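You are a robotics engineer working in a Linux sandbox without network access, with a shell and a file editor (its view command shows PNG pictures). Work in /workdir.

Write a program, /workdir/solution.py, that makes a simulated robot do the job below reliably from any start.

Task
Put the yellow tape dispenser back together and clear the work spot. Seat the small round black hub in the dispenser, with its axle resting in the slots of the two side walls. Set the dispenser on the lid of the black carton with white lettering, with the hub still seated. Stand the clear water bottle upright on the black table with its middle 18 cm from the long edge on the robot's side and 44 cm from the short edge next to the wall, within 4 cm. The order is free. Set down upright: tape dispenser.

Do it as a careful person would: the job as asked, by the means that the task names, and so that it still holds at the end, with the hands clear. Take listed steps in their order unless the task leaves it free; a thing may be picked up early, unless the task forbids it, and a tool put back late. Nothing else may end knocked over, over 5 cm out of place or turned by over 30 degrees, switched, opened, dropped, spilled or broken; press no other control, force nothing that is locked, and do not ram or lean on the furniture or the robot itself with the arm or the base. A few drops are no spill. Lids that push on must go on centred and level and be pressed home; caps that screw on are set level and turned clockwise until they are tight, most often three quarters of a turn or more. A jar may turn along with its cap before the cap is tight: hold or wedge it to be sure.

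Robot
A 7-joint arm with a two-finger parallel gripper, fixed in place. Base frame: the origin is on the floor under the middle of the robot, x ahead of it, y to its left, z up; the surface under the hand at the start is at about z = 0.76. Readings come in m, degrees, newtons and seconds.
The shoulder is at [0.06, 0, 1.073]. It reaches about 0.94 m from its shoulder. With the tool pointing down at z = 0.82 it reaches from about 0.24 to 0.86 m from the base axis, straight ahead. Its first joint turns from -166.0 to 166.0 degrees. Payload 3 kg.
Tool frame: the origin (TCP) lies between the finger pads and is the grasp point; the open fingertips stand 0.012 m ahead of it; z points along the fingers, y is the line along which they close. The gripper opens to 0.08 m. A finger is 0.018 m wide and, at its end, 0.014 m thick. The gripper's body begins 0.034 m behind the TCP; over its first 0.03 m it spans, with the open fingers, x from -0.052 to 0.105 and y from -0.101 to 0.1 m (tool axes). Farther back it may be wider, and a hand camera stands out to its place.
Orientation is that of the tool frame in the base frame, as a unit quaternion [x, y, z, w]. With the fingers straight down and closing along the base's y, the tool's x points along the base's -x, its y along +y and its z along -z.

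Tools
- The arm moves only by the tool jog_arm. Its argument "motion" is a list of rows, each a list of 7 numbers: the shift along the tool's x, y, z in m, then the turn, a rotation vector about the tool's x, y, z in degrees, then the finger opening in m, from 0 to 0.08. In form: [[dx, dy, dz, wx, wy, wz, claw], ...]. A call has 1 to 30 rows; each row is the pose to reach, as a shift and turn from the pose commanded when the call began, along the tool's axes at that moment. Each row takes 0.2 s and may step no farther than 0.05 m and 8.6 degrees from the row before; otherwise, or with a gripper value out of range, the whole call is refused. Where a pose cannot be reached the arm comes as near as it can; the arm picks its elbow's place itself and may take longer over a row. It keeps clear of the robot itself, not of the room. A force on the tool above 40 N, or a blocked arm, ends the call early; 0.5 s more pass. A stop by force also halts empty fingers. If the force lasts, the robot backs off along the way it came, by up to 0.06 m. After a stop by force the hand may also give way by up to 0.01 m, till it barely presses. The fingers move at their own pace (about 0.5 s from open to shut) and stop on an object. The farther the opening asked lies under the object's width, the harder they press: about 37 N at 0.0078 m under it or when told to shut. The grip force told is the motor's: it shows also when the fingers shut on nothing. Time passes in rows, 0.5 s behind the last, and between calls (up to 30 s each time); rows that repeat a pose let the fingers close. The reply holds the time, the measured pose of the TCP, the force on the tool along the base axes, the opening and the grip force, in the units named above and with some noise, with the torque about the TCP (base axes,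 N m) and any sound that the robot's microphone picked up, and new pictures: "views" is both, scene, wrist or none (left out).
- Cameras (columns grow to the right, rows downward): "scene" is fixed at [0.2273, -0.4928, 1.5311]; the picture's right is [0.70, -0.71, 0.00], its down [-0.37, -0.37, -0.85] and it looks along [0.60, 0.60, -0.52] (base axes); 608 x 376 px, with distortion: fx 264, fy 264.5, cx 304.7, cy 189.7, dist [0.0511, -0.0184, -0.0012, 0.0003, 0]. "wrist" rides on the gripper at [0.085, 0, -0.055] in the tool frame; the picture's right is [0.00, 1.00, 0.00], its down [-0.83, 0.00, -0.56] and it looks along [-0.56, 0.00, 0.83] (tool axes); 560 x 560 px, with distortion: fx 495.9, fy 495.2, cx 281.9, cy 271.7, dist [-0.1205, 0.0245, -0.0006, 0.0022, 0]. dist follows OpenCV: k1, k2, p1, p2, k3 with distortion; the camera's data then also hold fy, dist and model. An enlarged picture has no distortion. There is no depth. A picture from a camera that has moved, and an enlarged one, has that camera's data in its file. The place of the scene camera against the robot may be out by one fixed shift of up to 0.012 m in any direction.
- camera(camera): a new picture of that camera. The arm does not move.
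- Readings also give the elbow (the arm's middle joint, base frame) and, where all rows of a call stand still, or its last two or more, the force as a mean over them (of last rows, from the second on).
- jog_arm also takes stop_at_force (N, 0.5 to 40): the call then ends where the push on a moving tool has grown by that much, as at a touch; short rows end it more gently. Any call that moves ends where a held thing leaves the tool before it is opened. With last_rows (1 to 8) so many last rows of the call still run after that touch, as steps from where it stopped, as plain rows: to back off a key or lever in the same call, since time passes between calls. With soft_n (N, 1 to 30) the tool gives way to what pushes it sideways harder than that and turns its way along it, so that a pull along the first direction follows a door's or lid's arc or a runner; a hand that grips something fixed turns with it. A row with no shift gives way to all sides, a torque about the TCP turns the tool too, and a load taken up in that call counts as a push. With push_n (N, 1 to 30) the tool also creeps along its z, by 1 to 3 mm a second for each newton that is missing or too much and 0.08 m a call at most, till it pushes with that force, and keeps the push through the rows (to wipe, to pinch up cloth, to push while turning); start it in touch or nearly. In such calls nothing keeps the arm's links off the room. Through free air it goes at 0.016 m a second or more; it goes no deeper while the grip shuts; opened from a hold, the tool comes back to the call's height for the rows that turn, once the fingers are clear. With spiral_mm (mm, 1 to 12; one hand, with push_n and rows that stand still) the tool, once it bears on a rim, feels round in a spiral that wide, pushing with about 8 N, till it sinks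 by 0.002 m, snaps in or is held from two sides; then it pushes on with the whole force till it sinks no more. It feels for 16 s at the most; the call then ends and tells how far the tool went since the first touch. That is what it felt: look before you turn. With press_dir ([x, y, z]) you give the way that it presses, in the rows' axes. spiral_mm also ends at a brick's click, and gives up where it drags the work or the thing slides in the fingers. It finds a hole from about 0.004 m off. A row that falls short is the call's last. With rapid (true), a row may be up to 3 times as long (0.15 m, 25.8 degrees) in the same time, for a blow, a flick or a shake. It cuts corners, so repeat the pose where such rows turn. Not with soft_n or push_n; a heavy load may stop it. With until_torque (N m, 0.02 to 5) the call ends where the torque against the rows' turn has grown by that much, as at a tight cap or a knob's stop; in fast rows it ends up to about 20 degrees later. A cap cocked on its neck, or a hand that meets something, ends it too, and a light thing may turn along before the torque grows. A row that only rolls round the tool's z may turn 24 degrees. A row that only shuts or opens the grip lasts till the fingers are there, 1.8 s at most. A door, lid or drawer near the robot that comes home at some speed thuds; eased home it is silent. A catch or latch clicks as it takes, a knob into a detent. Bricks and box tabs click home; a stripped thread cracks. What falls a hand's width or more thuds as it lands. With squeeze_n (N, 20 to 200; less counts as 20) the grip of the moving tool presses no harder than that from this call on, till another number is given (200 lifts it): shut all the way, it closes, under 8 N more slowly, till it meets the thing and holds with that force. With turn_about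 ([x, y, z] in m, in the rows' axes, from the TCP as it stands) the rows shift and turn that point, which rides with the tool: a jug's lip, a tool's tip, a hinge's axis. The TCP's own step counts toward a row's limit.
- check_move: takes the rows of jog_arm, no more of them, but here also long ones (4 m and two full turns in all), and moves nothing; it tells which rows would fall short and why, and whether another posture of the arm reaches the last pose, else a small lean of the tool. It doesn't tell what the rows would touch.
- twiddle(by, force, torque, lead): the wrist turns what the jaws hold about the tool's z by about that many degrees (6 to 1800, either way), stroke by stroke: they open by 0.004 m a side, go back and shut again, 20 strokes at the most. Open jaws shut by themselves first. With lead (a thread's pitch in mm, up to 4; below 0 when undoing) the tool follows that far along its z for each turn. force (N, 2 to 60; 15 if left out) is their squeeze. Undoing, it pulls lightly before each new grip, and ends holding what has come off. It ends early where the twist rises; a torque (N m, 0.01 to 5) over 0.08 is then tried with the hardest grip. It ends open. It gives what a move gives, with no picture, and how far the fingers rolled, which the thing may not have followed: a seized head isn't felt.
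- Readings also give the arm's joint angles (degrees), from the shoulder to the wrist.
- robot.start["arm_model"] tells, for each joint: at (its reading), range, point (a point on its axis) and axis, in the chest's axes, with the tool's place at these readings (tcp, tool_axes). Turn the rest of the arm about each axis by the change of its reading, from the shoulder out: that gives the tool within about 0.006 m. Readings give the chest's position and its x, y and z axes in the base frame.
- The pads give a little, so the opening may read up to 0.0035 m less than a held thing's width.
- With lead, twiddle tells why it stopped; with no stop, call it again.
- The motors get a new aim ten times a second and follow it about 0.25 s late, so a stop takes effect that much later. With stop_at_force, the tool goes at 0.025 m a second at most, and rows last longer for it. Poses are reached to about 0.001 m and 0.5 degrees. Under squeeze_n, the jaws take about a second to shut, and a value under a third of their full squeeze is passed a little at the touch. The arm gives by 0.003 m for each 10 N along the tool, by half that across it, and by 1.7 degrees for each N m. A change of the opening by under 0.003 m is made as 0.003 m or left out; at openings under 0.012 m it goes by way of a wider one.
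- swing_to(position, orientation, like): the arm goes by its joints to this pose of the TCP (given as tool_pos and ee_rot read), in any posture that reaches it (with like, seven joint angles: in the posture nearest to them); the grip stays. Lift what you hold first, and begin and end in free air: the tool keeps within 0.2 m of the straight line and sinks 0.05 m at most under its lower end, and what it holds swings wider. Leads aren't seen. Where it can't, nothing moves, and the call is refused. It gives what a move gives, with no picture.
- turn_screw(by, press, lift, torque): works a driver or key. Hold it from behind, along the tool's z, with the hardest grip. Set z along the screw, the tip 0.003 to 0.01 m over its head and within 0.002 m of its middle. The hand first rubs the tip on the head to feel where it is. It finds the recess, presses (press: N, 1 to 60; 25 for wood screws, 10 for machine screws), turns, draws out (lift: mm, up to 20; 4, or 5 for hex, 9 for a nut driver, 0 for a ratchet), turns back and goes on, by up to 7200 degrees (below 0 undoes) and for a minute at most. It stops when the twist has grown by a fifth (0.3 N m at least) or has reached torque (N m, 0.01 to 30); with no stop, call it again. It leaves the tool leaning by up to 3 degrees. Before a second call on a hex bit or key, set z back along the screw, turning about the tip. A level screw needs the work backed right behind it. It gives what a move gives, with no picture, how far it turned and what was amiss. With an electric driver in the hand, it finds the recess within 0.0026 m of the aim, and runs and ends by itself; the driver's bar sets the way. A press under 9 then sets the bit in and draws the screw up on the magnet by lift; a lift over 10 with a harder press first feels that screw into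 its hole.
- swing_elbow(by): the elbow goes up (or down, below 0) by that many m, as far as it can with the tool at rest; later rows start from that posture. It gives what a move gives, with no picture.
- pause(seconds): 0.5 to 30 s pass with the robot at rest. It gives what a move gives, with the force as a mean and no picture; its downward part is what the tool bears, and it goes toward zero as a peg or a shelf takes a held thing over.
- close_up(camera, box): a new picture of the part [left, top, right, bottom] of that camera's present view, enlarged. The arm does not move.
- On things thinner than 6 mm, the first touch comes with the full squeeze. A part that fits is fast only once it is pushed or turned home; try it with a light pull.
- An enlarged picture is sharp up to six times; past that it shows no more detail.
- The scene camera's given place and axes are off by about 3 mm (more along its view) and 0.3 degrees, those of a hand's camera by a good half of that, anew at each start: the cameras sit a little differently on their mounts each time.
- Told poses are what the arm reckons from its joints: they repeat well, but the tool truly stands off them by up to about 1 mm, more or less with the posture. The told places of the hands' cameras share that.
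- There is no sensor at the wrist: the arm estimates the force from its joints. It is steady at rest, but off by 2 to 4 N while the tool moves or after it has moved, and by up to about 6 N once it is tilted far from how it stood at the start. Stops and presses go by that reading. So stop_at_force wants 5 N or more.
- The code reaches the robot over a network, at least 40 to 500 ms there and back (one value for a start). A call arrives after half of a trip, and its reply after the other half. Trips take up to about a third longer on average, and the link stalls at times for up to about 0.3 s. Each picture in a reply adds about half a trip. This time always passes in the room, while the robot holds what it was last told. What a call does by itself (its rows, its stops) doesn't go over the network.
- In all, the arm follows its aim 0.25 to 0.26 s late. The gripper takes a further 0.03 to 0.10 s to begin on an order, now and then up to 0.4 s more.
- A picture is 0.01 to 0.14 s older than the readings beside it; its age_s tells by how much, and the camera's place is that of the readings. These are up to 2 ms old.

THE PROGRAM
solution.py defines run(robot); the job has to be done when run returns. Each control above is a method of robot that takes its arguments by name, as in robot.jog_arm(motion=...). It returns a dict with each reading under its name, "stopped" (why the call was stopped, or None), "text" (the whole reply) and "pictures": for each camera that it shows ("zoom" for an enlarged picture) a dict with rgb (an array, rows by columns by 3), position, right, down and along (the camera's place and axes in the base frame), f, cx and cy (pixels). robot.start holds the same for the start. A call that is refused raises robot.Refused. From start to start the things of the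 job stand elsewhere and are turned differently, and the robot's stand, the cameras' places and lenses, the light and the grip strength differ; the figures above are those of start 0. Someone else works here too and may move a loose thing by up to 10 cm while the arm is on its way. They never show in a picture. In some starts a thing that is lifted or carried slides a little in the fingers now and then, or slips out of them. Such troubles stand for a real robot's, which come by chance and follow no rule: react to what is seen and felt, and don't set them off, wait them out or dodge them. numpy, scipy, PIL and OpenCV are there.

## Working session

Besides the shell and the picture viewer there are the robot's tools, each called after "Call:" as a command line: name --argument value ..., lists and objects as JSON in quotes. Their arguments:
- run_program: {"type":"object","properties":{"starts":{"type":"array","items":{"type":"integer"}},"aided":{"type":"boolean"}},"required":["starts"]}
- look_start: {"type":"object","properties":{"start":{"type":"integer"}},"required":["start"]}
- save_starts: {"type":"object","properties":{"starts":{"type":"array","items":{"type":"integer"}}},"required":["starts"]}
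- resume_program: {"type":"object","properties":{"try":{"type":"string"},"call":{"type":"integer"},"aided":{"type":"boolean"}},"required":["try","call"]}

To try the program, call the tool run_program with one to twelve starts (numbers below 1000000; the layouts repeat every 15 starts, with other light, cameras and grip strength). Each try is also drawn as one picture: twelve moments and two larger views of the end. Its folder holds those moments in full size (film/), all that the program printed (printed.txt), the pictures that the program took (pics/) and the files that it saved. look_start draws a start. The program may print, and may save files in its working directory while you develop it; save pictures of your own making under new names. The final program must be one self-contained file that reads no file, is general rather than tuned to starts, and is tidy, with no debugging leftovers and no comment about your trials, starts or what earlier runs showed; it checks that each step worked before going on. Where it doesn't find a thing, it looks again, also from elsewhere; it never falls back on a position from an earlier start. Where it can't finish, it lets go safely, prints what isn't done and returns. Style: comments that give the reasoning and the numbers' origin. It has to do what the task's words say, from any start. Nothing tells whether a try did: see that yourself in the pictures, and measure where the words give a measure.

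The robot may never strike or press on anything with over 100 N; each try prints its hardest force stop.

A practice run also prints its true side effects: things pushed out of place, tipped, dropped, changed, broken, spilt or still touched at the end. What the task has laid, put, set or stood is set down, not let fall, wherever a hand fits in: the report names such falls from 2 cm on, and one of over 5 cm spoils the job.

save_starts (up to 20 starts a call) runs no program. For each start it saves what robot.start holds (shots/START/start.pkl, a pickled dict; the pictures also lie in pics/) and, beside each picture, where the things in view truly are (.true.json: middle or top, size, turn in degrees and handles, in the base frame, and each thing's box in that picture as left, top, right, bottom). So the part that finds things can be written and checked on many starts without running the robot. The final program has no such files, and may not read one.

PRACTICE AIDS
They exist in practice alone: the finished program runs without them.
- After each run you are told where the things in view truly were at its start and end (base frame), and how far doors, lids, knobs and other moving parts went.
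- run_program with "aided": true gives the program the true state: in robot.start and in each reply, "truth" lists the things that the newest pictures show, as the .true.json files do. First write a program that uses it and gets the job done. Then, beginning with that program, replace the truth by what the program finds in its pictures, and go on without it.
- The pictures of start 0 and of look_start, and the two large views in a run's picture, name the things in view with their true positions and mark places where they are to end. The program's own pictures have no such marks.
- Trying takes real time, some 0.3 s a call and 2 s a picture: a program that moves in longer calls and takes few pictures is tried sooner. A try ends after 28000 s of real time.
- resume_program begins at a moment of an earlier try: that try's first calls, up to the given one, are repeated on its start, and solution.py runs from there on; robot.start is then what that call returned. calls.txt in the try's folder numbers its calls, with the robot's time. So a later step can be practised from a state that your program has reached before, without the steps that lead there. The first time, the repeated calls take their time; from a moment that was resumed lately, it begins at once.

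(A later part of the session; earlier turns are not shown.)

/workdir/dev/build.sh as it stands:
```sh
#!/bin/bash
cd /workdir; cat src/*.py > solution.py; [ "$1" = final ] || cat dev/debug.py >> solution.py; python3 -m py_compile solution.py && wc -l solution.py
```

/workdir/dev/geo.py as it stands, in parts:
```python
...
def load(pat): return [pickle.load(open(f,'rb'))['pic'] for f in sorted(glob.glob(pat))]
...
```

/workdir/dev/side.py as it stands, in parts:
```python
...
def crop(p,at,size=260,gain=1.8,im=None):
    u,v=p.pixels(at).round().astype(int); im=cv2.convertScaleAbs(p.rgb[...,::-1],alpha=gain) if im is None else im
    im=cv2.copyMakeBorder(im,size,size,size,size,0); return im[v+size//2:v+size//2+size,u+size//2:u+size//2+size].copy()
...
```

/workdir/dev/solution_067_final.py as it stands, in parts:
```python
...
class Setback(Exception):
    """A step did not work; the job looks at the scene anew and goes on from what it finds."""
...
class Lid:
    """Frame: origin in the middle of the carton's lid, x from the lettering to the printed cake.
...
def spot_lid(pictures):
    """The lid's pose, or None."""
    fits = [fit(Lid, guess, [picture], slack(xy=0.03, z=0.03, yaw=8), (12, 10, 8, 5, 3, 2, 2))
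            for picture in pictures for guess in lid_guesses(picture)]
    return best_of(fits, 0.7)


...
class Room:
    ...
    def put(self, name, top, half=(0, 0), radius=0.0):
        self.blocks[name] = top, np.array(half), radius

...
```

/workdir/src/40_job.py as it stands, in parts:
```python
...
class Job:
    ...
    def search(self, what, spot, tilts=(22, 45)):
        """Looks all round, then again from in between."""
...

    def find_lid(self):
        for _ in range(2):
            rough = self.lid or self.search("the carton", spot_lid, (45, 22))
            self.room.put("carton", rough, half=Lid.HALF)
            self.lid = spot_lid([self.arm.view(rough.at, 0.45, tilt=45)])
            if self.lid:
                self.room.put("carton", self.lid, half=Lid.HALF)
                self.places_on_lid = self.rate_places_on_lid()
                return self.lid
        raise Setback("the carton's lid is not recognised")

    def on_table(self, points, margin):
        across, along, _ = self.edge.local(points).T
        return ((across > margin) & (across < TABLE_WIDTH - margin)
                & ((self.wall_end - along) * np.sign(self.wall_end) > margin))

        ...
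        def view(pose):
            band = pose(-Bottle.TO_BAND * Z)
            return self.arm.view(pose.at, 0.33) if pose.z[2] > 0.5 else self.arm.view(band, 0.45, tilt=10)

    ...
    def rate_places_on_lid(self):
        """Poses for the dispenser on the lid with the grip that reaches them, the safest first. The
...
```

```bash
cd /workdir; cat > dev/poses.py <<'EOF'
import sys,json,glob,numpy as np
for d in sys.argv[1:]:
    print('==',d)
    calls={int(l.split()[0]):(float(l.split()[1]),l.split()[3]) for l in open(d+'/calls.txt')}
    last=0
    for f in sorted(glob.glob(d+'/pics/*_wrist.json')):
        n=int(f.split('/')[-1][:3]); j=json.load(open(f))
        seq=''.join({'swing_to':'S','jog_arm':'j','pause':'.'}.get(calls[k][1],'?') for k in range(last+1,n+1) if k in calls)
        print(n,calls.get(n,(0,))[0],j['position'],seq); last=n
EOF
python3 dev/poses.py runs/067_start132 runs/067_start137 | cut -c1-150
```

```text
== runs/067_start132
0 0 [0.2652, 0.23, 1.4029] 
2 2.8 [0.1588, 0.2727, 1.4308] Sj
4 5.7 [0.297, 0.1664, 1.4308] Sj
7 10.6 [0.3497, 0.0003, 1.4308] SjS
9 13.7 [0.2967, -0.1663, 1.4306] jS
12 19.8 [0.1585, -0.2728, 1.4314] jSS
17 27.8 [0.2705, 0.4145, 1.3884] SjSSj
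21 34.5 [0.1588, 0.2722, 1.4308] SjSS
24 41.1 [0.2971, 0.1663, 1.4307] jSS
27 46.5 [0.513, 0.3492, 1.3546] jSj
32 57.0 [0.5149, -0.0538, 1.0783] SjSjS
34 62.0 [0.5678, 0.0388, 0.9458] jS
37 67.7 [0.5817, -0.074, 0.9594] SjS
40 72.3 [0.62, -0.2042, 0.9787] Sjj
42 77.7 [0.6727, -0.0803, 0.9514] SS
46 81.8 [0.7117, -0.0476, 1.1175] jjjj
50 88.8 [0.5361, -0.0557, 1.0718] j.j.
56 99.1 [0.9307, -0.0815, 0.9712] j.jjjj
59 105.2 [0.9376, -0.0874, 0.9284] jSS
77 131.3 [0.6822, -0.1316, 1.1183] jSjjSSjjjjj.j.j.jj
79 134.7 [0.537, -0.083, 1.0714] .j
85 144.7 [0.9137, -0.0957, 0.9711] .jjjjj
88 148.1 [0.9218, -0.0999, 0.9277] jj.
120 202.4 [0.4025, -0.2686, 1.1175] j.jjjSSjSjjSSjjjjj.j.j.j.j.jSSSj
122 205.6 [0.5377, -0.0842, 1.0722] jj
128 212.6 [0.5926, -0.1106, 0.9482] j.j.j.
130 218.4 [0.6107, -0.0835, 0.9167] jj
148 249.0 [0.4959, -0.5119, 0.97] .jjjSjSjSSjjSSSjjj
150 250.9 [0.5565, -0.409, 0.9244] jj
166 275.9 [0.4027, -0.2702, 1.1177] .j.j.jj.j.jjjjjj
168 279.3 [0.4916, -0.5162, 1.0261] jj
171 283.3 [0.5962, 0.2748, 1.3537] jjj
178 297.6 [0.601, -0.3144, 0.9791] .j.jjjS
180 300.3 [0.6139, -0.3226, 0.9376] jS
214 352.7 [0.5798, 0.2423, 1.2987] jSjjSjjjjj.j.j.jj.j.jjjjjjj.j.jjjS
216 0 [0.689, 0.241, 1.248] j
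218 0 [0.6366, 0.214, 1.2562] 
222 0 [0.7714, 0.2073, 1.0604] 
224 0 [0.7701, 0.2342, 1.0231] 
253 0 [0.3547, 0.0985, 1.292] 
== runs/067_start137
0 0 [0.4025, 0.0436, 1.3073] 
3 4.3 [0.159, 0.2725, 1.4305] SSj
6 8.7 [0.2978, 0.1667, 1.4307] SjS
8 11.2 [0.3497, 0.0002, 1.431] jS
11 14.7 [0.2974, -0.1662, 1.4308] jSj
13 19.7 [0.159, -0.272, 1.4304] SS
18 27.1 [0.222, 0.3112, 1.3888] SjSjS
21 30.6 [0.1592, 0.2722, 1.4302] jSj
23 35.6 [0.2976, 0.1662, 1.4305] SS
26 39.8 [0.4554, 0.2669, 1.3483] jSj
30 46.9 [0.474, -0.1349, 1.0778] SjSj
33 53.9 [0.5388, -0.0541, 0.9451] SjS
35 57.4 [0.5304, -0.1667, 0.959] Sj
38 62.4 [0.5414, -0.3017, 0.9781] Sjj
40 66.2 [0.6181, -0.1908, 0.9507] SS
44 69.6 [0.7017, -0.038, 1.0719] jjjj
47 74.9 [0.4907, -0.1407, 1.0724] j.j
53 84.6 [0.8707, 0.0448, 0.9559] .jj.jj
55 87.1 [0.8899, 0.0421, 0.9161] jj
73 110.8 [0.6935, -0.1167, 1.087] SSjSjjSSjjjjj.j.j.
75 115.0 [0.4866, -0.1676, 1.0719] jj
82 126.0 [0.8673, 0.0445, 0.9556] .jj.jjj
84 128.8 [0.885, 0.0411, 0.9165] jj
125 192.0 [0.3612, -0.3134, 1.1175] jjjjjjjj.j.jjjSSjSjjSSjjjjj.j.j.jj.j.jSSS
127 194.9 [0.487, -0.1668, 1.0725] jj
133 200.8 [0.5155, -0.1596, 0.9485] jj.j.j
135 206.7 [0.5461, -0.1568, 0.9157] .j
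153 236.4 [0.4199, -0.5682, 0.9708] .jjjSSjSjSSjjSSjjj
156 239.1 [0.4924, -0.4757, 0.9202] jj.
171 261.2 [0.3597, -0.3151, 1.1182] j.j.jj.j.jjjjjj
174 266.2 [0.4114, -0.5711, 1.0276] jjj
177 270.2 [0.5348, 0.1889, 1.3481] jj.
183 280.1 [0.5572, -0.393, 0.9758] j.j.jj
185 284.5 [0.5667, -0.4003, 0.9321] jS
220 331.7 [0.577, 0.2518, 1.3474] jSjSjjSjjjjj.j.j.jj.j.jjjjjjj.j.jjj
222 335.6 [0.6723, 0.2302, 1.3001] Sj
225 0 [0.6145, 0.1658, 1.292] 
229 0 [0.7617, 0.1137, 1.0614] 
231 0 [0.7543, 0.1378, 1.0237] 
259 0 [0.2883, 0.0179, 1.2917] 
```

```bash
cd /workdir; sed -n '56,62p;123,127p' runs/068_start134/trace.txt | cut -c1-220; echo; sed -n '180,184p' runs/068_start142/trace.txt | cut -c1-220; echo; for r in runs/04[23]_start* runs/068_start*; do echo -n "$(basename $r): "; grep -o "gap 0.06[0-9]* [0-9.]*" $r/trace.txt | awk '{if($3>m)m=$3}END{printf "%s ", m}'; grep -c SETBACK $r/log.txt; done | paste - - - -
```

```text
55 88.7 p[0.8545, 0.0285, 0.8307] r[-0.685, 0.728, 0.013, 0.014] q[1, 67, 1, 48, 1, 65, -85] gap 0.0145 20.0 F[-0.3, -0.4, 0.4] T[-0.28, 0.1, 0.12]
56 89.7 p[0.8545, 0.0285, 0.8307] r[-0.685, 0.728, 0.013, 0.014] q[1, 67, 1, 48, 1, 65, -85] gap 0.0145 19.9 F[-0.2, -0.6, 0.5] T[-0.25, 0.11, 0.15]
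57 91.1 p[0.8548, 0.0285, 0.8603] r[-0.685, 0.728, 0.013, 0.013] q[1, 64, 2, 48, 1, 67, -85] gap 0.0145 20.1 F[-2.0, 0.7, -9.5] T[-0.32, 0.12, 0.05]
58 93.1 p[0.8213, -0.0041, 0.8804] r[0.738, -0.674, -0.015, -0.013] q[-3, 52, 3, 68, 0, 61, -96] gap 0.0145 20.3 F[-0.9, -0.1, -9.2] T[-0.15, 0.05, 0.12]
59 94.3 p[0.7677, -0.0632, 0.8822] r[0.82, -0.572, -0.009, -0.013] q[-10, 41, 5, 87, -2, 53, -115] gap 0.0 14.6 F[-1.7, 0.4, -0.5] T[-0.21, 0.03, 0.12]
60 97.2 p[0.7672, -0.0648, 0.8812] r[0.82, -0.572, -0.009, -0.013] q[-10, 41, 5, 87, -2, 52, -115] gap 0.0235 0.1 F[-1.9, 1.2, 0.1] T[-0.29, -0.06, 0.1]
61 98.6 p[0.7672, -0.0649, 0.9115] r[0.82, -0.572, -0.009, -0.013] q[-10, 38, 6, 86, -2, 56, -115] gap 0.0235 0.1 F[-1.4, 0.7, -1.2] T[-0.24, -0.01, -0.05]
122 184.3 p[0.796, -0.0431, 0.8146] r[0.745, -0.644, 0.133, 0.114] q[5, 52, -6, 80, -21, 48, -83] gap 0.0667 19.9 F[-1.9, -0.8, 1.6] T[-0.05, 0.37, -0.05]
123 185.4 p[0.7959, -0.0431, 0.8146] r[0.745, -0.644, 0.133, 0.114] q[5, 52, -6, 80, -21, 48, -83] gap 0.0667 20.2 F[-3.5, -1.3, 1.3] T[0.12, -0.07, 0.09]
124 186.6 p[0.7974, -0.0426, 0.8504] r[0.745, -0.643, 0.136, 0.111] q[5, 48, -6, 81, -21, 50, -84] gap 0.0673 0.0 F[-0.3, 0.8, 7.2] T[0.13, 0.17, 0.19]
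125 187.8 p[0.7901, -0.023, 0.8781] r[0.762, -0.624, 0.134, 0.11] q[6, 44, -5, 84, -21, 51, -86] gap 0.0 16.5 F[-0.9, -1.1, 0.2] T[0.04, 0.2, 0.06]
126 189.9 p[0.7902, -0.0226, 0.8783] r[0.762, -0.624, 0.134, 0.109] q[6, 44, -5, 84, -21, 51, -86] gap 0.0241 0.0 F[-1.6, -0.8, 0.0] T[-0.03, 0.13, 0.08]

179 273.9 p[0.6135, -0.2257, 0.8243] r[0.953, -0.186, 0.235, 0.048] q[-21, 30, -2, 133, -4, -10, -176] gap 0.064 21.2 F[3.3, -0.2, -0.6] T[-0.22, 0.13, -0.31]
180 275.0 p[0.6132, -0.2258, 0.8239] r[0.953, -0.186, 0.235, 0.048] q[-21, 30, -2, 133, -4, -10, -176] gap 0.064 21.1 F[0.4, -2.6, -0.6] T[0.09, 0.04, -0.23]
181 276.4 p[0.6131, -0.2252, 0.8542] r[0.953, -0.185, 0.235, 0.049] q[-22, 25, -2, 134, -5, -7, -175] gap 0.055 0.1 F[2.2, 0.0, -0.9] T[0.16, 0.23, -0.1]
182 276.8 p[0.6134, -0.2251, 0.8545] r[0.953, -0.185, 0.235, 0.049] q[-22, 25, -2, 134, -5, -7, -175] gap 0.0256 20.9 F[2.4, 0.1, -0.2] T[0.12, 0.32, -0.11]
183 279.3 p[0.6134, -0.2251, 0.8544] r[0.953, -0.185, 0.235, 0.049] q[-22, 25, -2, 134, -5, -7, -175] gap 0.0493 0.0 F[2.6, -0.1, 0.2] T[0.13, 0.3, -0.1]

042_start100: 31.4 1	042_start101: 25.4 0	042_start102: 28.8 0	042_start104: 33.2 0
042_start90: 31.3 1	042_start91: 21.6 0	042_start92: 27.5 1	042_start93: 32.5 0
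042_start95: 44.5 2	042_start96: 23.6 0	042_start97: 27.8 0	042_start98: 43.5 0
043_start105: 40.7 0	043_start106: 40.4 0	043_start107: 35.5 0	043_start108: 37.5 0
043_start109: 37.4 0	043_start110: 26.7 0	043_start111: 34.7 0	043_start112: 29.4 0
043_start113: 23.6 0	043_start114: 35.5 0	043_start115: 41.5 1	043_start118: 31.5 0
068_start132: 42.5 0	068_start134: 20.4 2	068_start135: 42.8 0	068_start137: 28.5 0
068_start139: 33.6 0	068_start142: 21.4 2		
```

```bash
cd /workdir; python3 - <<'EOF'
p='src/40_job.py'
s=open(p).read()
old=s[s.index("    def find_lid(self):"):s.index("    def on_table(self")]
new='''    def find_lid(self):
        lid = self.lid
        for _ in range(2):
            rough = lid or self.search("the carton", spot_lid, (45, 22))
            self.room.put("carton", rough, half=Lid.HALF)
            lid = spot_lid([self.arm.view(rough.at, 0.45, tilt=45)])
            if lid:
                self.lid = lid
                self.room.put("carton", lid, half=Lid.HALF)
                self.places_on_lid = self.rate_places_on_lid()
                return lid
        raise Setback("the carton's lid is not recognised")

'''
open(p,'w').write(s.replace(old,new))
EOF
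python3 - <<'EOF'
from PIL import Image, ImageDraw
import glob
W=Image.new('RGB',(4*400,3*300))
for k,s in enumerate(range(132,144)):
    fs=sorted(glob.glob(f'/workdir/runs/067_start{s}/film/*'))
    if k==0: print(fs)
    im=Image.open(f'/workdir/runs/067_start{s}/film.png').crop((0,600,640,1000)).crop((60,40,460,340))
    ImageDraw.Draw(im).text((4,4),str(s),fill='white')
    W.paste(im,(k%4*400,k//4*300))
W.save('/workdir/v/ends067.png')
EOF
```

```text
['/workdir/runs/067_start132/film/00_0s.png', '/workdir/runs/067_start132/film/01_23s.png', '/workdir/runs/067_start132/film/02_41s.png', '/workdir/runs/067_start132/film/03_68s.png', '/workdir/runs/067_start132/film/04_88s.png', '/workdir/runs/067_start132/film/05_112s.png', '/workdir/runs/067_start132/film/06_133s.png', '/workdir/runs/067_start132/film/07_170s.png', '/workdir/runs/067_start132/film/08_202s.png', '/workdir/runs/067_start132/film/09_252s.png', '/workdir/runs/067_start132/film/10_298s.png', '/workdir/runs/067_start132/film/11_354s.png']
```

View /workdir/v/ends067.png

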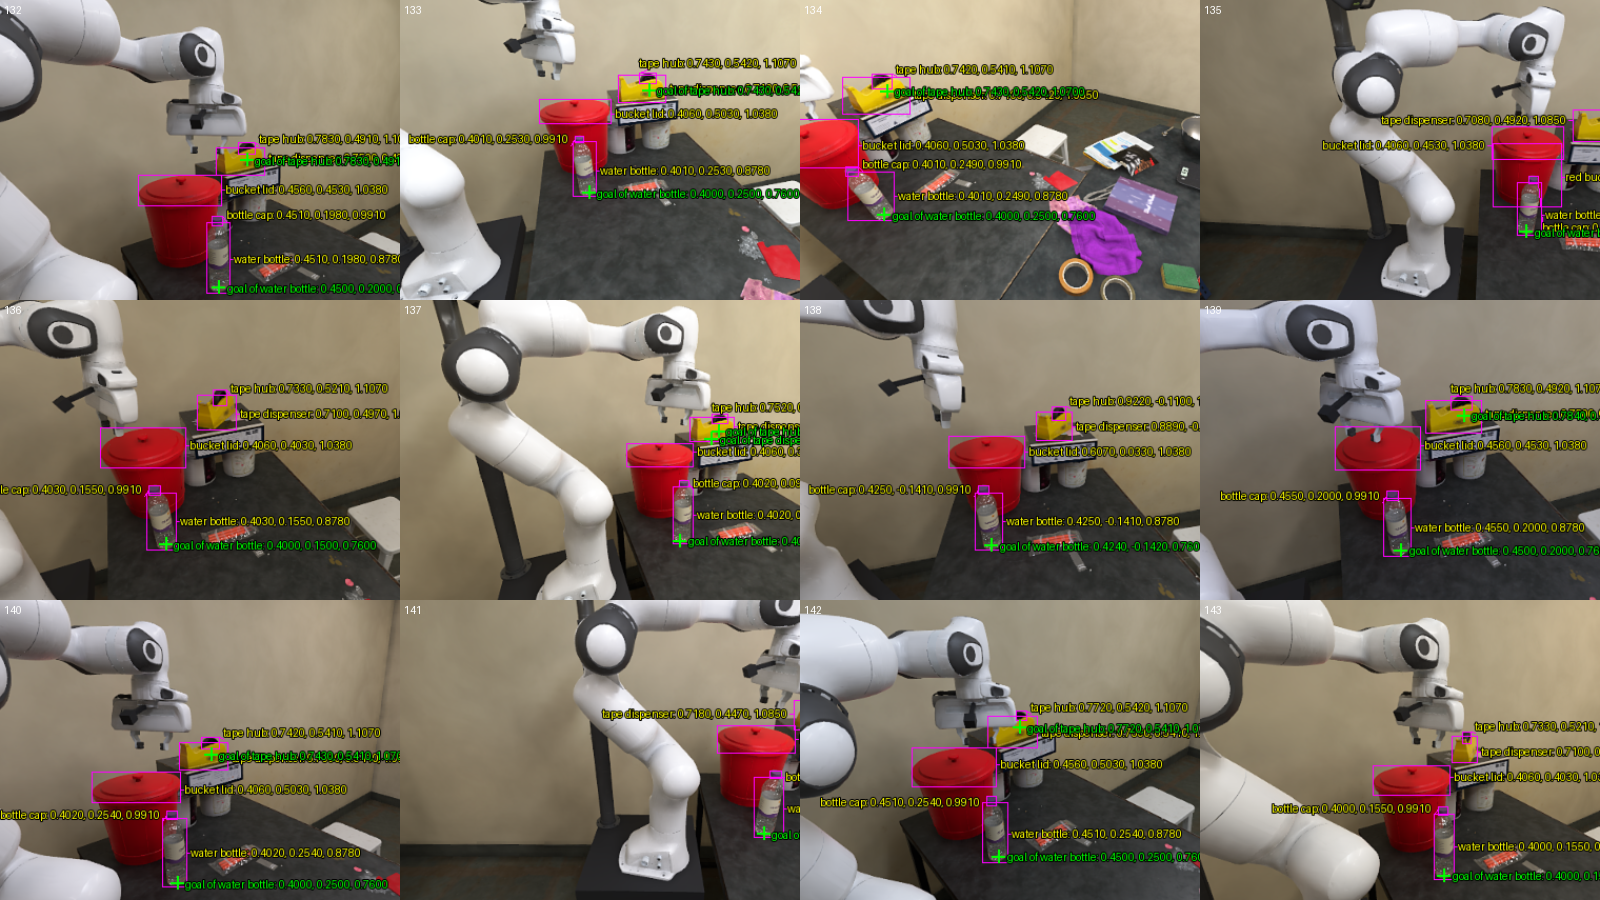

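```bash
cd /workdir; dev/build.sh
```

```text
1744 solution.py
```

Call:
run_program --starts '[144,145,146,147,148,149,150,151,152,153,154,155]'

```text
start 144: the program ran to its end; ended at 399 s after 253 calls; force stops 0; side effects: none; picture: runs/069_start144/film.png
truly, at the start (base frame, m): tape hub middle [0.565, -0.165, 0.781], turned 120.0 degrees; dispenser hub seat top [0.919, -0.049, 0.796], turned -19.0 degrees; tape dispenser middle [0.909, -0.08, 0.811], turned -19.0 degrees; carton top top [0.719, 0.448, 1.034], turned 90.0 degrees; water bottle middle [0.722, 0.261, 0.878], turned 38.0 degrees; black work table top [0.61, -0.287, 0.76], turned 90.0 degrees
truly, at the end (base frame, m): tape hub middle [0.754, 0.445, 1.107], turned 0.0 degrees; dispenser hub seat top [0.754, 0.445, 1.07], turned -91.0 degrees; tape dispenser middle [0.72, 0.445, 1.085], turned -91.0 degrees; carton top top [0.719, 0.448, 1.034], turned 90.0 degrees; water bottle middle [0.403, 0.105, 0.878], turned 44.0 degrees; black work table top [0.61, -0.287, 0.76], turned 90.0 degrees; bottle cap middle [0.403, 0.105, 0.991], turned 44.0 degrees; bucket lid middle [0.406, 0.353, 1.038], turned 90.0 degrees; red bucket middle [0.406, 0.353, 0.888], turned 90.0 degrees
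truly, parts that move: carton lid turns from 0 (shut) to 115 (open) degrees: -0 at the start, -0 to -0 on the way, -0 at the end
Setback: what was held has slipped out of the fingers
Setback: what was held has slipped out of the fingers

start 145: the program ran to its end; ended at 415 s after 276 calls; force stops 0; side effects: none; picture: runs/069_start145/film.png
truly, at the start (base frame, m): tape hub middle [0.565, -0.115, 0.781], turned 120.0 degrees; tape dispenser middle [0.896, 0.192, 0.811], turned 115.0 degrees; carton top top [0.719, 0.498, 1.034], turned 90.0 degrees; water bottle middle [0.722, 0.311, 0.878], turned 38.0 degrees; bucket lid middle [0.406, 0.403, 1.038], turned 90.0 degrees; bottle cap middle [0.722, 0.311, 0.991], turned 38.0 degrees; carton lid middle [0.719, 0.496, 1.033], turned to -0.0 degrees (shut 0.0, open 115.0)
truly, at the end (base frame, m): tape hub middle [0.732, 0.521, 1.107], turned 45.0 degrees; tape dispenser middle [0.709, 0.497, 1.085], turned -45.0 degrees; water bottle middle [0.403, 0.155, 0.878], turned 68.0 degrees; bottle cap middle [0.403, 0.155, 0.991], turned 68.0 degrees; bucket lid middle [0.406, 0.403, 1.038], turned 90.0 degrees
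truly, parts that move: carton lid turns from 0 (shut) to 115 (open) degrees: -0 at the start, -0 to -0 on the way, -0 at the end
Setback: what was held has slipped out of the fingers
Setback: what was held has slipped out of the fingers
Setback: what was held has slipped out of the fingers

start 146: the program ran to its end; ended at 331 s after 220 calls; force stops 0; side effects: none; picture: runs/069_start146/film.png
truly, at the start (base frame, m): tape hub middle [0.389, -0.481, 0.781], turned 75.0 degrees; dispenser hub seat top [0.493, -0.6, 0.796], turned 57.0 degrees; tape dispenser middle [0.521, -0.618, 0.811], turned 57.0 degrees; carton top top [0.931, -0.156, 1.034], turned 45.0 degrees; water bottle middle [0.801, -0.291, 0.878], turned -7.0 degrees; bucket lid middle [0.643, -0.002, 1.038], turned 45.0 degrees
truly, at the end (base frame, m): tape hub middle [0.904, -0.215, 1.107], turned -45.0 degrees; dispenser hub seat top [0.905, -0.215, 1.07], turned -135.0 degrees; tape dispenser middle [0.882, -0.191, 1.085], turned -135.0 degrees; water bottle middle [0.464, -0.178, 0.878], turned -7.0 degrees; bottle cap middle [0.464, -0.178, 0.991], turned -7.0 degrees; bucket lid middle [0.643, -0.002, 1.038], turned 45.0 degrees; red bucket middle [0.643, -0.002, 0.888], turned 45.0 degrees
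truly, parts that move: carton lid turns from 0 (shut) to 115 (open) degrees: -0 at the start, -0 to -0 on the way, -0 at the end
Setback: what was held has slipped out of the fingers
Setback: what was held has slipped out of the fingers

start 147: the program ran to its end; ended at 299 s after 191 calls; force stops 0; side effects: none; picture: runs/069_start147/film.png
truly, at the start (base frame, m): tape hub middle [0.615, -0.065, 0.781], turned 120.0 degrees; dispenser hub seat top [0.926, -0.078, 0.796], turned -123.0 degrees; tape dispenser middle [0.898, -0.059, 0.811], turned -123.0 degrees; carton top top [0.769, 0.548, 1.034], turned 90.0 degrees; water bottle middle [0.772, 0.361, 0.878], turned 38.0 degrees; black work table top [0.66, -0.187, 0.76], turned 90.0 degrees; bucket lid middle [0.456, 0.453, 1.038], turned 90.0 degrees
truly, at the end (base frame, m): tape hub middle [0.783, 0.49, 1.107], turned 0.0 degrees; dispenser hub seat top [0.784, 0.491, 1.07], turned -90.0 degrees; tape dispenser middle [0.751, 0.491, 1.085], turned -90.0 degrees; water bottle middle [0.45, 0.202, 0.878], turned 38.0 degrees; black work table top [0.66, -0.187, 0.76], turned 90.0 degrees; bottle cap middle [0.45, 0.202, 0.991], turned 38.0 degrees; bucket lid middle [0.456, 0.453, 1.038], turned 90.0 degrees
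truly, parts that move: carton lid turns from 0 (shut) to 115 (open) degrees: -0 at the start, -0 to -0 on the way, -0 at the end

start 148: the program ran to its end; ended at 334 s after 195 calls; force stops 0; side effects: none; picture: runs/069_start148/film.png
truly, at the start (base frame, m): tape hub middle [0.565, -0.015, 0.781], turned 120.0 degrees; dispenser hub seat top [0.847, 0.137, 0.796], turned -172.0 degrees; tape dispenser middle [0.843, 0.17, 0.811], turned -172.0 degrees; carton top top [0.719, 0.598, 1.034], turned 90.0 degrees; water bottle middle [0.722, 0.411, 0.878], turned 38.0 degrees; black work table top [0.61, -0.137, 0.76], turned 90.0 degrees
truly, at the end (base frame, m): tape hub middle [0.741, 0.543, 1.107], turned 1.0 degrees; dispenser hub seat top [0.742, 0.543, 1.07], turned -90.0 degrees; tape dispenser middle [0.709, 0.542, 1.085], turned -90.0 degrees; water bottle middle [0.4, 0.248, 0.878], turned 38.0 degrees; black work table top [0.61, -0.137, 0.76], turned 90.0 degrees; bottle cap middle [0.4, 0.248, 0.991], turned 38.0 degrees; bucket lid middle [0.406, 0.503, 1.038], turned 90.0 degrees
truly, parts that move: carton lid turns from 0 (shut) to 115 (open) degrees: -0 at the start, -0 to -0 on the way, -0 at the end

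start 149: the program ran to its end; ended at 321 s after 187 calls; force stops 0; side effects: none; picture: runs/069_start149/film.png
truly, at the start (base frame, m): tape hub middle [0.565, -0.015, 0.781], turned 120.0 degrees; dispenser hub seat top [0.875, -0.011, 0.796], turned 176.0 degrees; tape dispenser middle [0.877, 0.023, 0.811], turned 176.0 degrees; carton top top [0.719, 0.598, 1.034], turned 90.0 degrees; water bottle middle [0.722, 0.411, 0.878], turned 38.0 degrees; black work table top [0.61, -0.137, 0.76], turned 90.0 degrees
truly, at the end (base frame, m): tape hub middle [0.742, 0.541, 1.107], turned 0.0 degrees; dispenser hub seat top [0.743, 0.541, 1.07], turned -90.0 degrees; tape dispenser middle [0.71, 0.541, 1.085], turned -90.0 degrees; water bottle middle [0.402, 0.251, 0.878], turned 38.0 degrees; black work table top [0.61, -0.137, 0.76], turned 90.0 degrees; bottle cap middle [0.402, 0.251, 0.991], turned 38.0 degrees; bucket lid middle [0.406, 0.503, 1.038], turned 90.0 degrees
truly, parts that move: carton lid turns from 0 (shut) to 115 (open) degrees: -0 at the start, -0 to -0 on the way, -0 at the end

start 150: the program ran to its end; ended at 276 s after 167 calls; force stops 0; side effects: none; picture: runs/069_start150/film.png
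truly, at the start (base frame, m): tape hub middle [0.565, -0.065, 0.781], turned 120.0 degrees; dispenser hub seat top [0.79, -0.127, 0.796], turned 171.0 degrees; tape dispenser middle [0.795, -0.094, 0.811], turned 171.0 degrees; carton top top [0.719, 0.548, 1.034], turned 90.0 degrees; water bottle middle [0.722, 0.361, 0.878], turned 38.0 degrees; black work table top [0.61, -0.187, 0.76], turned 90.0 degrees
truly, at the end (base frame, m): tape hub middle [0.742, 0.491, 1.107], turned 0.0 degrees; dispenser hub seat top [0.741, 0.49, 1.07], turned -90.0 degrees; tape dispenser middle [0.708, 0.49, 1.085], turned -90.0 degrees; water bottle middle [0.402, 0.2, 0.878], turned 38.0 degrees; black work table top [0.61, -0.187, 0.76], turned 90.0 degrees; bottle cap middle [0.402, 0.2, 0.991], turned 38.0 degrees; bucket lid middle [0.406, 0.453, 1.038], turned 90.0 degrees
truly, parts that move: carton lid turns from 0 (shut) to 115 (open) degrees: -0 at the start, -0 to -0 on the way, -0 at the end
Setback: what was held has slipped out of the fingers

start 151: the program ran to its end; ended at 406 s after 257 calls; force stops 0; side effects: none; picture: runs/069_start151/film.png
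truly, at the start (base frame, m): tape hub middle [0.565, -0.115, 0.781], turned 120.0 degrees; tape dispenser middle [0.843, 0.099, 0.811], turned -83.0 degrees; carton top top [0.719, 0.498, 1.034], turned 90.0 degrees; water bottle middle [0.722, 0.311, 0.878], turned 38.0 degrees; black work table top [0.61, -0.237, 0.76], turned 90.0 degrees; bucket lid middle [0.406, 0.403, 1.038], turned 90.0 degrees
truly, at the end (base frame, m): tape hub middle [0.732, 0.519, 1.107], turned 45.0 degrees; tape dispenser middle [0.707, 0.496, 1.085], turned -45.0 degrees; water bottle middle [0.399, 0.153, 0.878], turned 68.0 degrees; black work table top [0.61, -0.237, 0.76], turned 90.0 degrees; bottle cap middle [0.399, 0.153, 0.991], turned 68.0 degrees; bucket lid middle [0.406, 0.403, 1.038], turned 90.0 degrees; red bucket middle [0.406, 0.403, 0.888], turned 90.0 degrees
truly, parts that move: carton lid turns from 0 (shut) to 115 (open) degrees: -0 at the start, -0 to -0 on the way, -0 at the end
Setback: the dispenser slides in the fingers
Setback: what was held has slipped out of the fingers

start 152: the program crashed; ended at 1131 s after 651 calls; force stops 0; side effects: hub on the floor; hub does not stay where it was left; picture: runs/069_start152/film.png
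truly, at the start (base frame, m): tape hub middle [0.565, -0.165, 0.781], turned 120.0 degrees; dispenser hub seat top [0.952, -0.016, 0.796], turned -7.0 degrees; tape dispenser middle [0.948, -0.049, 0.811], turned -7.0 degrees; carton top top [0.719, 0.448, 1.034], turned 90.0 degrees; water bottle middle [0.722, 0.261, 0.878], turned 38.0 degrees; black work table top [0.61, -0.287, 0.76], turned 90.0 degrees; bucket lid middle [0.406, 0.353, 1.038], turned 90.0 degrees
truly, at the end (base frame, m): tape dispenser middle [0.535, -0.368, 0.811], turned -127.0 degrees; carton top top [0.719, 0.448, 1.034], turned 90.0 degrees; water bottle middle [0.722, 0.261, 0.878], turned 38.0 degrees; black work table top [0.61, -0.287, 0.76], turned 90.0 degrees; bucket lid middle [0.406, 0.353, 1.038], turned 90.0 degrees; red bucket middle [0.406, 0.353, 0.888], turned 90.0 degrees; bottle cap middle [0.722, 0.261, 0.991], turned 38.0 degrees; carton lid middle [0.719, 0.446, 1.033], turned to -0.0 degrees (shut 0.0, open 115.0)
truly, parts that move: carton lid turns from 0 (shut) to 115 (open) degrees: -0 at the start, -0 to -0 on the way, -0 at the end; glaze pail handle turns from 0 (shut) to 236 (open) degrees: -0 at the start, -0 to -0 on the way, -0 at the end
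Setback: what was held has slipped out of the fingers
Setback: the hub does not go down into the slots
Setback: the fingers closed to 0 mm
Setback: the fingers closed to 0 mm
Setback: the hub is not to be seen
Setback: the hub is not to be seen
call cap

start 153: the program ran to its end; ended at 389 s after 232 calls; force stops 0; side effects: none; picture: runs/069_start153/film.png
truly, at the start (base frame, m): tape hub middle [0.354, -0.445, 0.781], turned 75.0 degrees; tape dispenser middle [0.648, -0.637, 0.811], turned -58.0 degrees; carton top top [0.896, -0.121, 1.034], turned 45.0 degrees; water bottle middle [0.765, -0.255, 0.878], turned -7.0 degrees; black work table top [0.299, -0.564, 0.76], turned 45.0 degrees; bucket lid middle [0.607, 0.033, 1.038], turned 45.0 degrees; red bucket middle [0.607, 0.033, 0.888], turned 45.0 degrees; bottle cap middle [0.765, -0.255, 0.991], turned -7.0 degrees; berry filling pail lid middle [0.817, -0.036, 0.936], turned 37.0 degrees; carton lid middle [0.894, -0.122, 1.033], turned to -0.0 degrees (shut 0.0, open 115.0)
truly, at the end (base frame, m): tape hub middle [0.921, -0.115, 1.107], turned 0.0 degrees; tape dispenser middle [0.888, -0.115, 1.085], turned -90.0 degrees; water bottle middle [0.431, -0.138, 0.878], turned 9.0 degrees; black work table top [0.299, -0.564, 0.76], turned 45.0 degrees; bottle cap middle [0.431, -0.138, 0.991], turned 9.0 degrees; bucket lid middle [0.607, 0.033, 1.038], turned 45.0 degrees; red bucket middle [0.607, 0.033, 0.888], turned 45.0 degrees
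truly, parts that move: carton lid turns from 0 (shut) to 115 (open) degrees: -0 at the start, -0 to -0 on the way, -0 at the end
Setback: the bottle slides in the fingers
Setback: what was held has slipped out of the fingers

start 154: the program ran to its end; ended at 582 s after 366 calls; force stops 1, the hardest at 40 N; side effects: dispenser tipped; dispenser on the floor; dispenser was dropped, not set down; picture: runs/069_start154/film.png
truly, at the start (base frame, m): tape hub middle [0.615, -0.065, 0.781], turned 120.0 degrees; dispenser hub seat top [0.921, -0.083, 0.796], turned -114.0 degrees; tape dispenser middle [0.891, -0.069, 0.811], turned -114.0 degrees; carton top top [0.769, 0.548, 1.034], turned 90.0 degrees; water bottle middle [0.772, 0.361, 0.878], turned 38.0 degrees; black work table top [0.66, -0.187, 0.76], turned 90.0 degrees
truly, at the end (base frame, m): tape hub middle [0.615, -0.065, 0.781], turned 120.0 degrees; carton top top [0.769, 0.548, 1.034], turned 90.0 degrees; water bottle middle [0.453, 0.203, 0.878], turned 53.0 degrees; black work table top [0.66, -0.187, 0.76], turned 90.0 degrees; bottle cap middle [0.453, 0.203, 0.991], turned 53.0 degrees; bucket lid middle [0.456, 0.453, 1.038], turned 90.0 degrees
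truly, parts that move: carton lid turns from 0 (shut) to 115 (open) degrees: -0 at the start, -0 to -0 on the way, -0 at the end
Setback: the arm did not get where it was sent
Setback: what was held has slipped out of the fingers
Setback: the dispenser is not to be seen
Setback: the dispenser is not to be seen
Setback: the dispenser is not to be seen
Setback: the dispenser is not to be seen
Not done: the dispenser does not stand on the lid with its hub seated.

start 155: the program ran to its end; ended at 265 s after 165 calls; force stops 0; side effects: none; picture: runs/069_start155/film.png
truly, at the start (base frame, m): tape hub middle [0.565, -0.015, 0.781], turned 120.0 degrees; dispenser hub seat top [0.885, 0.056, 0.796], turned -16.0 degrees; tape dispenser middle [0.876, 0.024, 0.811], turned -16.0 degrees; carton top top [0.719, 0.598, 1.034], turned 90.0 degrees; water bottle middle [0.722, 0.411, 0.878], turned 38.0 degrees; black work table top [0.61, -0.137, 0.76], turned 90.0 degrees
truly, at the end (base frame, m): tape hub middle [0.742, 0.541, 1.107], turned 180.0 degrees; dispenser hub seat top [0.743, 0.542, 1.07], turned -90.0 degrees; tape dispenser middle [0.709, 0.542, 1.085], turned -90.0 degrees; water bottle middle [0.401, 0.253, 0.878], turned 53.0 degrees; black work table top [0.61, -0.137, 0.76], turned 90.0 degrees; bottle cap middle [0.401, 0.253, 0.991], turned 53.0 degrees; bucket lid middle [0.406, 0.503, 1.038], turned 90.0 degrees
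truly, parts that move: carton lid turns from 0 (shut) to 115 (open) degrees: -0 at the start, -0 to -0 on the way, -0 at the end
```

```bash
cd /workdir; cp dev/solution_067_final.py solution.py; head -40 runs/069_start154/log.txt | cut -c1-250; echo; sed -n '50,72p' runs/069_start154/trace.txt | cut -c1-220
```

```text
[   0.0 #0] > survey
[  30.7 #20]   find_lid [ 770.7  546.5 1035.1] az-0.1 zt0.0@133   shares[0.82, 0.22, 0.52, 0.85, 0.86, 0.86]
[  30.7 #20]   survey None  
[  30.7 #20] > calibrate
[  37.9 #23]   find_hub [616.9 -65.2 781.2] az-1.4 zt12.7@31   shares[0.67, 0.92, 0.92, 0.92]
[  52.8 #31]   calibrate None   shares[0.99, 0.39, 0.94, 0.94, 0.94, 0.95]
[  60.8 #34]   find_dispenser [891.3 -70.  760.2] az155.8 zt0.0@-154   shares[1.0, 1.0, 0.5, 0.4, 0.07]
[  65.2 #37]   find_hub [616.  -65.4 781.2] az-0.7 zt13.2@31   shares[0.7, 0.96, 0.96, 0.95]
[  65.2 #37] > bring_to_work_spot
[  74.5 #42]   refit Dispenser [892.6 -70.3 759.9] az155.8 zt0.0@169 shares[1.0]
[  76.6 #44]   refit Dispenser [891.9 -69.8 760. ] az155.8 zt0.0@162 shares[1.0]
[  88.8 #53]   feel False  | q[  -4   67    0   53   -5   49 -157] gap 0.0799 F[ 1.6 -0.5  1.2] z 0.8110
[  88.8 #53]   approach [891.5 -69.6 760. ] az155.8 zt0.0@162  
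[  92.1 #55]   clasp None  | q[  -4   67    0   53   -5   49 -157] gap 0.0671 F[1.3 0.8 1. ] z 0.8110
[  93.9 #56]    stopped: stopped in row 3: the force on the tool passed its limit at 40 N (the readings are from after the stop); the c [-1.6, -0.8, 3.3] 0.0608
[  95.1 #57] !! SETBACK the arm did not get where it was sent
[  95.1 #57] > recover
[  95.1 #57]    sunk 19.7 z [ 0.881 -0.065  0.847]
[  96.5 #58] !! SETBACK what was held has slipped out of the fingers
[  96.5 #58] > recover
[ 120.9 #61]   recover None  
[ 190.1 #105] !! SETBACK the dispenser is not to be seen
[ 190.1 #105] > recover
[ 190.1 #105]   recover None  
[ 249.8 #145] !! SETBACK the dispenser is not to be seen
[ 249.8 #145] > recover
[ 249.8 #145]   recover None  
[ 309.7 #185] !! SETBACK the dispenser is not to be seen
[ 309.7 #185] > recover
[ 309.7 #185]   recover None  
[ 369.6 #225] !! SETBACK the dispenser is not to be seen
[ 369.6 #225] > recover
[ 369.6 #225]   recover None  
[ 535.6 #339]   find_bottle [774.2 360.6 992. ] az0.0 zt0.0@177   shares[0.87, 0.0, 0.98, 0.04, 0.0, 0.0]
[ 535.6 #339] > move_bottle
[ 543.1 #343]   refit Bottle [772.6 360.5 991.8] az0.0 zt0.0@118 shares[1.0]
[ 545.3 #345]   refit Bottle [772.7 361.  991.6] az0.0 zt0.0@-135 shares[1.0]
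[ 552.3 #349]   feel False  | q[14 46 10 68 31 57 96] gap 0.0796 F[-0.1  0.   1.1] z 0.9895
[ 552.3 #349]   approach [772.7 361.  991.6] az0.0 zt0.0@-135  
[ 557.2 #351]   clasp None  | q[14 46 10 68 31 57 96] gap 0.0304 F[-0.3  0.   0.9] z 0.9896

49 82.0 p[0.8736, -0.0617, 0.8506] r[0.973, -0.206, 0.099, 0.018] q[-4, 61, 0, 59, -5, 49, -157] gap 0.0799 0.1 F[0.8, -0.6, -1.1] T[0.17, 0.21, -0.03]
50 83.2 p[0.8737, -0.0618, 0.8507] r[0.973, -0.206, 0.099, 0.018] q[-4, 61, 0, 59, -5, 49, -157] gap 0.0799 0.1 F[0.8, -0.6, -0.8] T[0.17, 0.22, -0.02]
51 84.1 p[0.8737, -0.0617, 0.85] r[0.972, -0.211, 0.103, 0.021] q[-3, 60, 0, 60, -5, 48, -156] gap 0.0799 0.1 F[1.0, -0.5, -0.5] T[-0.03, 0.15, 0.18]
52 87.6 p[0.8803, -0.0652, 0.8111] r[0.973, -0.206, 0.102, 0.024] q[-4, 67, 0, 53, -5, 49, -157] gap 0.0799 0.0 F[1.6, -0.6, 1.2] T[-0.01, 0.24, 0.14]
53 88.8 p[0.8803, -0.0651, 0.811] r[0.973, -0.206, 0.102, 0.024] q[-4, 67, 0, 53, -5, 49, -157] gap 0.0799 0.1 F[1.6, -0.5, 1.2] T[-0.03, 0.22, 0.14]
54 90.9 p[0.8803, -0.0649, 0.811] r[0.973, -0.206, 0.102, 0.024] q[-4, 67, 0, 53, -5, 49, -157] gap 0.0671 33.8 F[1.5, 0.2, 1.5] T[-0.27, 0.1, 0.28]
55 92.1 p[0.8803, -0.0649, 0.811] r[0.973, -0.206, 0.102, 0.024] q[-4, 67, 0, 53, -5, 49, -157] gap 0.0671 34.0 F[1.3, 0.8, 1.0] T[-0.33, 0.35, 0.08]
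56 93.9 p[0.8809, -0.0647, 0.8467] r[0.972, -0.207, 0.104, 0.028] q[-4, 63, 0, 55, -6, 50, -156] gap 0.0608 0.0 F[-1.6, -0.8, 3.3] T[0.09, 0.05, 0.17]
57 95.1 p[0.8809, -0.0647, 0.8467] r[0.972, -0.208, 0.104, 0.028] q[-4, 63, 0, 55, -6, 50, -156] gap 0.0608 0.1 F[-1.7, -0.9, 3.6] T[0.07, 0.06, 0.17]
58 96.5 p[0.8799, -0.0659, 0.8442] r[0.974, -0.204, 0.1, 0.022] q[-4, 64, 0, 55, -6, 51, -157] gap 0.0 26.1 F[0.9, -0.4, 0.0] T[0.04, 0.26, 0.08]
59 118.2 p[0.8796, -0.0666, 0.844] r[0.974, -0.205, 0.097, 0.022] q[-4, 64, 0, 54, -5, 51, -157] gap 0.007 0.2 F[-1.8, -2.2, 0.6] T[0.02, 0.24, 0.24]
60 119.7 p[0.8742, -0.064, 0.8705] r[0.974, -0.205, 0.097, 0.022] q[-4, 59, 0, 59, -6, 52, -157] gap 0.007 0.0 F[0.9, -0.9, -9.0] T[0.09, 0.16, 0.04]
61 120.9 p[0.8652, -0.0593, 0.9187] r[0.974, -0.205, 0.097, 0.022] q[-4, 53, 1, 63, -6, 54, -157] gap 0.007 0.1 F[0.8, -0.8, -8.9] T[0.24, 0.09, 0.12]
62 123.9 p[0.8384, -0.0473, 0.9826] r[-0.535, 0.844, -0.028, 0.014] q[-4, 48, 1, 60, -3, 69, -67] gap 0.007 0.0 F[1.0, -1.1, -7.1] T[0.05, 0.28, 0.32]
63 126.9 p[0.8004, -0.0288, 1.0531] r[0.215, 0.976, 0.009, -0.039] q[-3, 43, 1, 56, 1, 85, 22] gap 0.007 0.0 F[0.4, -0.3, -8.3] T[0.1, 0.09, 0.21]
64 127.8 p[0.8006, -0.0289, 1.0533] r[0.213, 0.976, 0.008, -0.038] q[-3, 43, 1, 56, 1, 85, 22] gap 0.007 0.0 F[0.3, -0.1, -7.9] T[0.11, 0.09, 0.18]
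65 129.9 p[0.5292, -0.3424, 1.2473] r[0.398, 0.915, 0.019, -0.068] q[-33, 11, -3, 76, 1, 100, 10] gap 0.007 0.0 F[0.7, -0.4, -9.5] T[0.05, 0.06, 0.28]
66 131.8 p[0.1827, -0.3394, 1.356] r[0.57, 0.815, 0.061, -0.087] q[-71, -20, 1, 95, 0, 117, 0] gap 0.007 0.1 F[0.7, -0.6, -8.8] T[0.06, 0.18, 0.19]
67 132.8 p[0.1838, -0.3398, 1.3556] r[0.57, 0.815, 0.06, -0.088] q[-71, -20, 1, 95, 0, 117, 0] gap 0.007 0.1 F[0.6, -0.4, -8.2] T[0.05, 0.19, 0.19]
68 135.0 p[0.3563, -0.207, 1.3552] r[0.298, 0.948, 0.033, -0.104] q[-35, -20, 0, 95, 0, 117, 0] gap 0.007 0.1 F[0.2, -1.4, -9.1] T[0.24, -0.05, 0.17]
69 135.9 p[0.356, -0.2073, 1.3555] r[0.298, 0.948, 0.033, -0.104] q[-35, -20, 0, 95, 0, 117, 0] gap 0.007 0.1 F[0.2, -1.2, -8.8] T[0.21, -0.06, 0.24]
70 138.1 p[0.4215, 0.0001, 1.3558] r[0.0, 0.994, -0.003, -0.108] q[0, -20, 0, 95, 0, 117, 0] gap 0.007 0.1 F[0.3, -0.5, -8.1] T[0.06, -0.04, 0.14]
71 139.1 p[0.4215, -0.0003, 1.3558] r[0.0, 0.994, -0.002, -0.107] q[0, -20, 0, 95, 0, 117, 0] gap 0.007 0.2 F[0.4, -0.1, -8.0] T[0.02, -0.04, 0.16]
```

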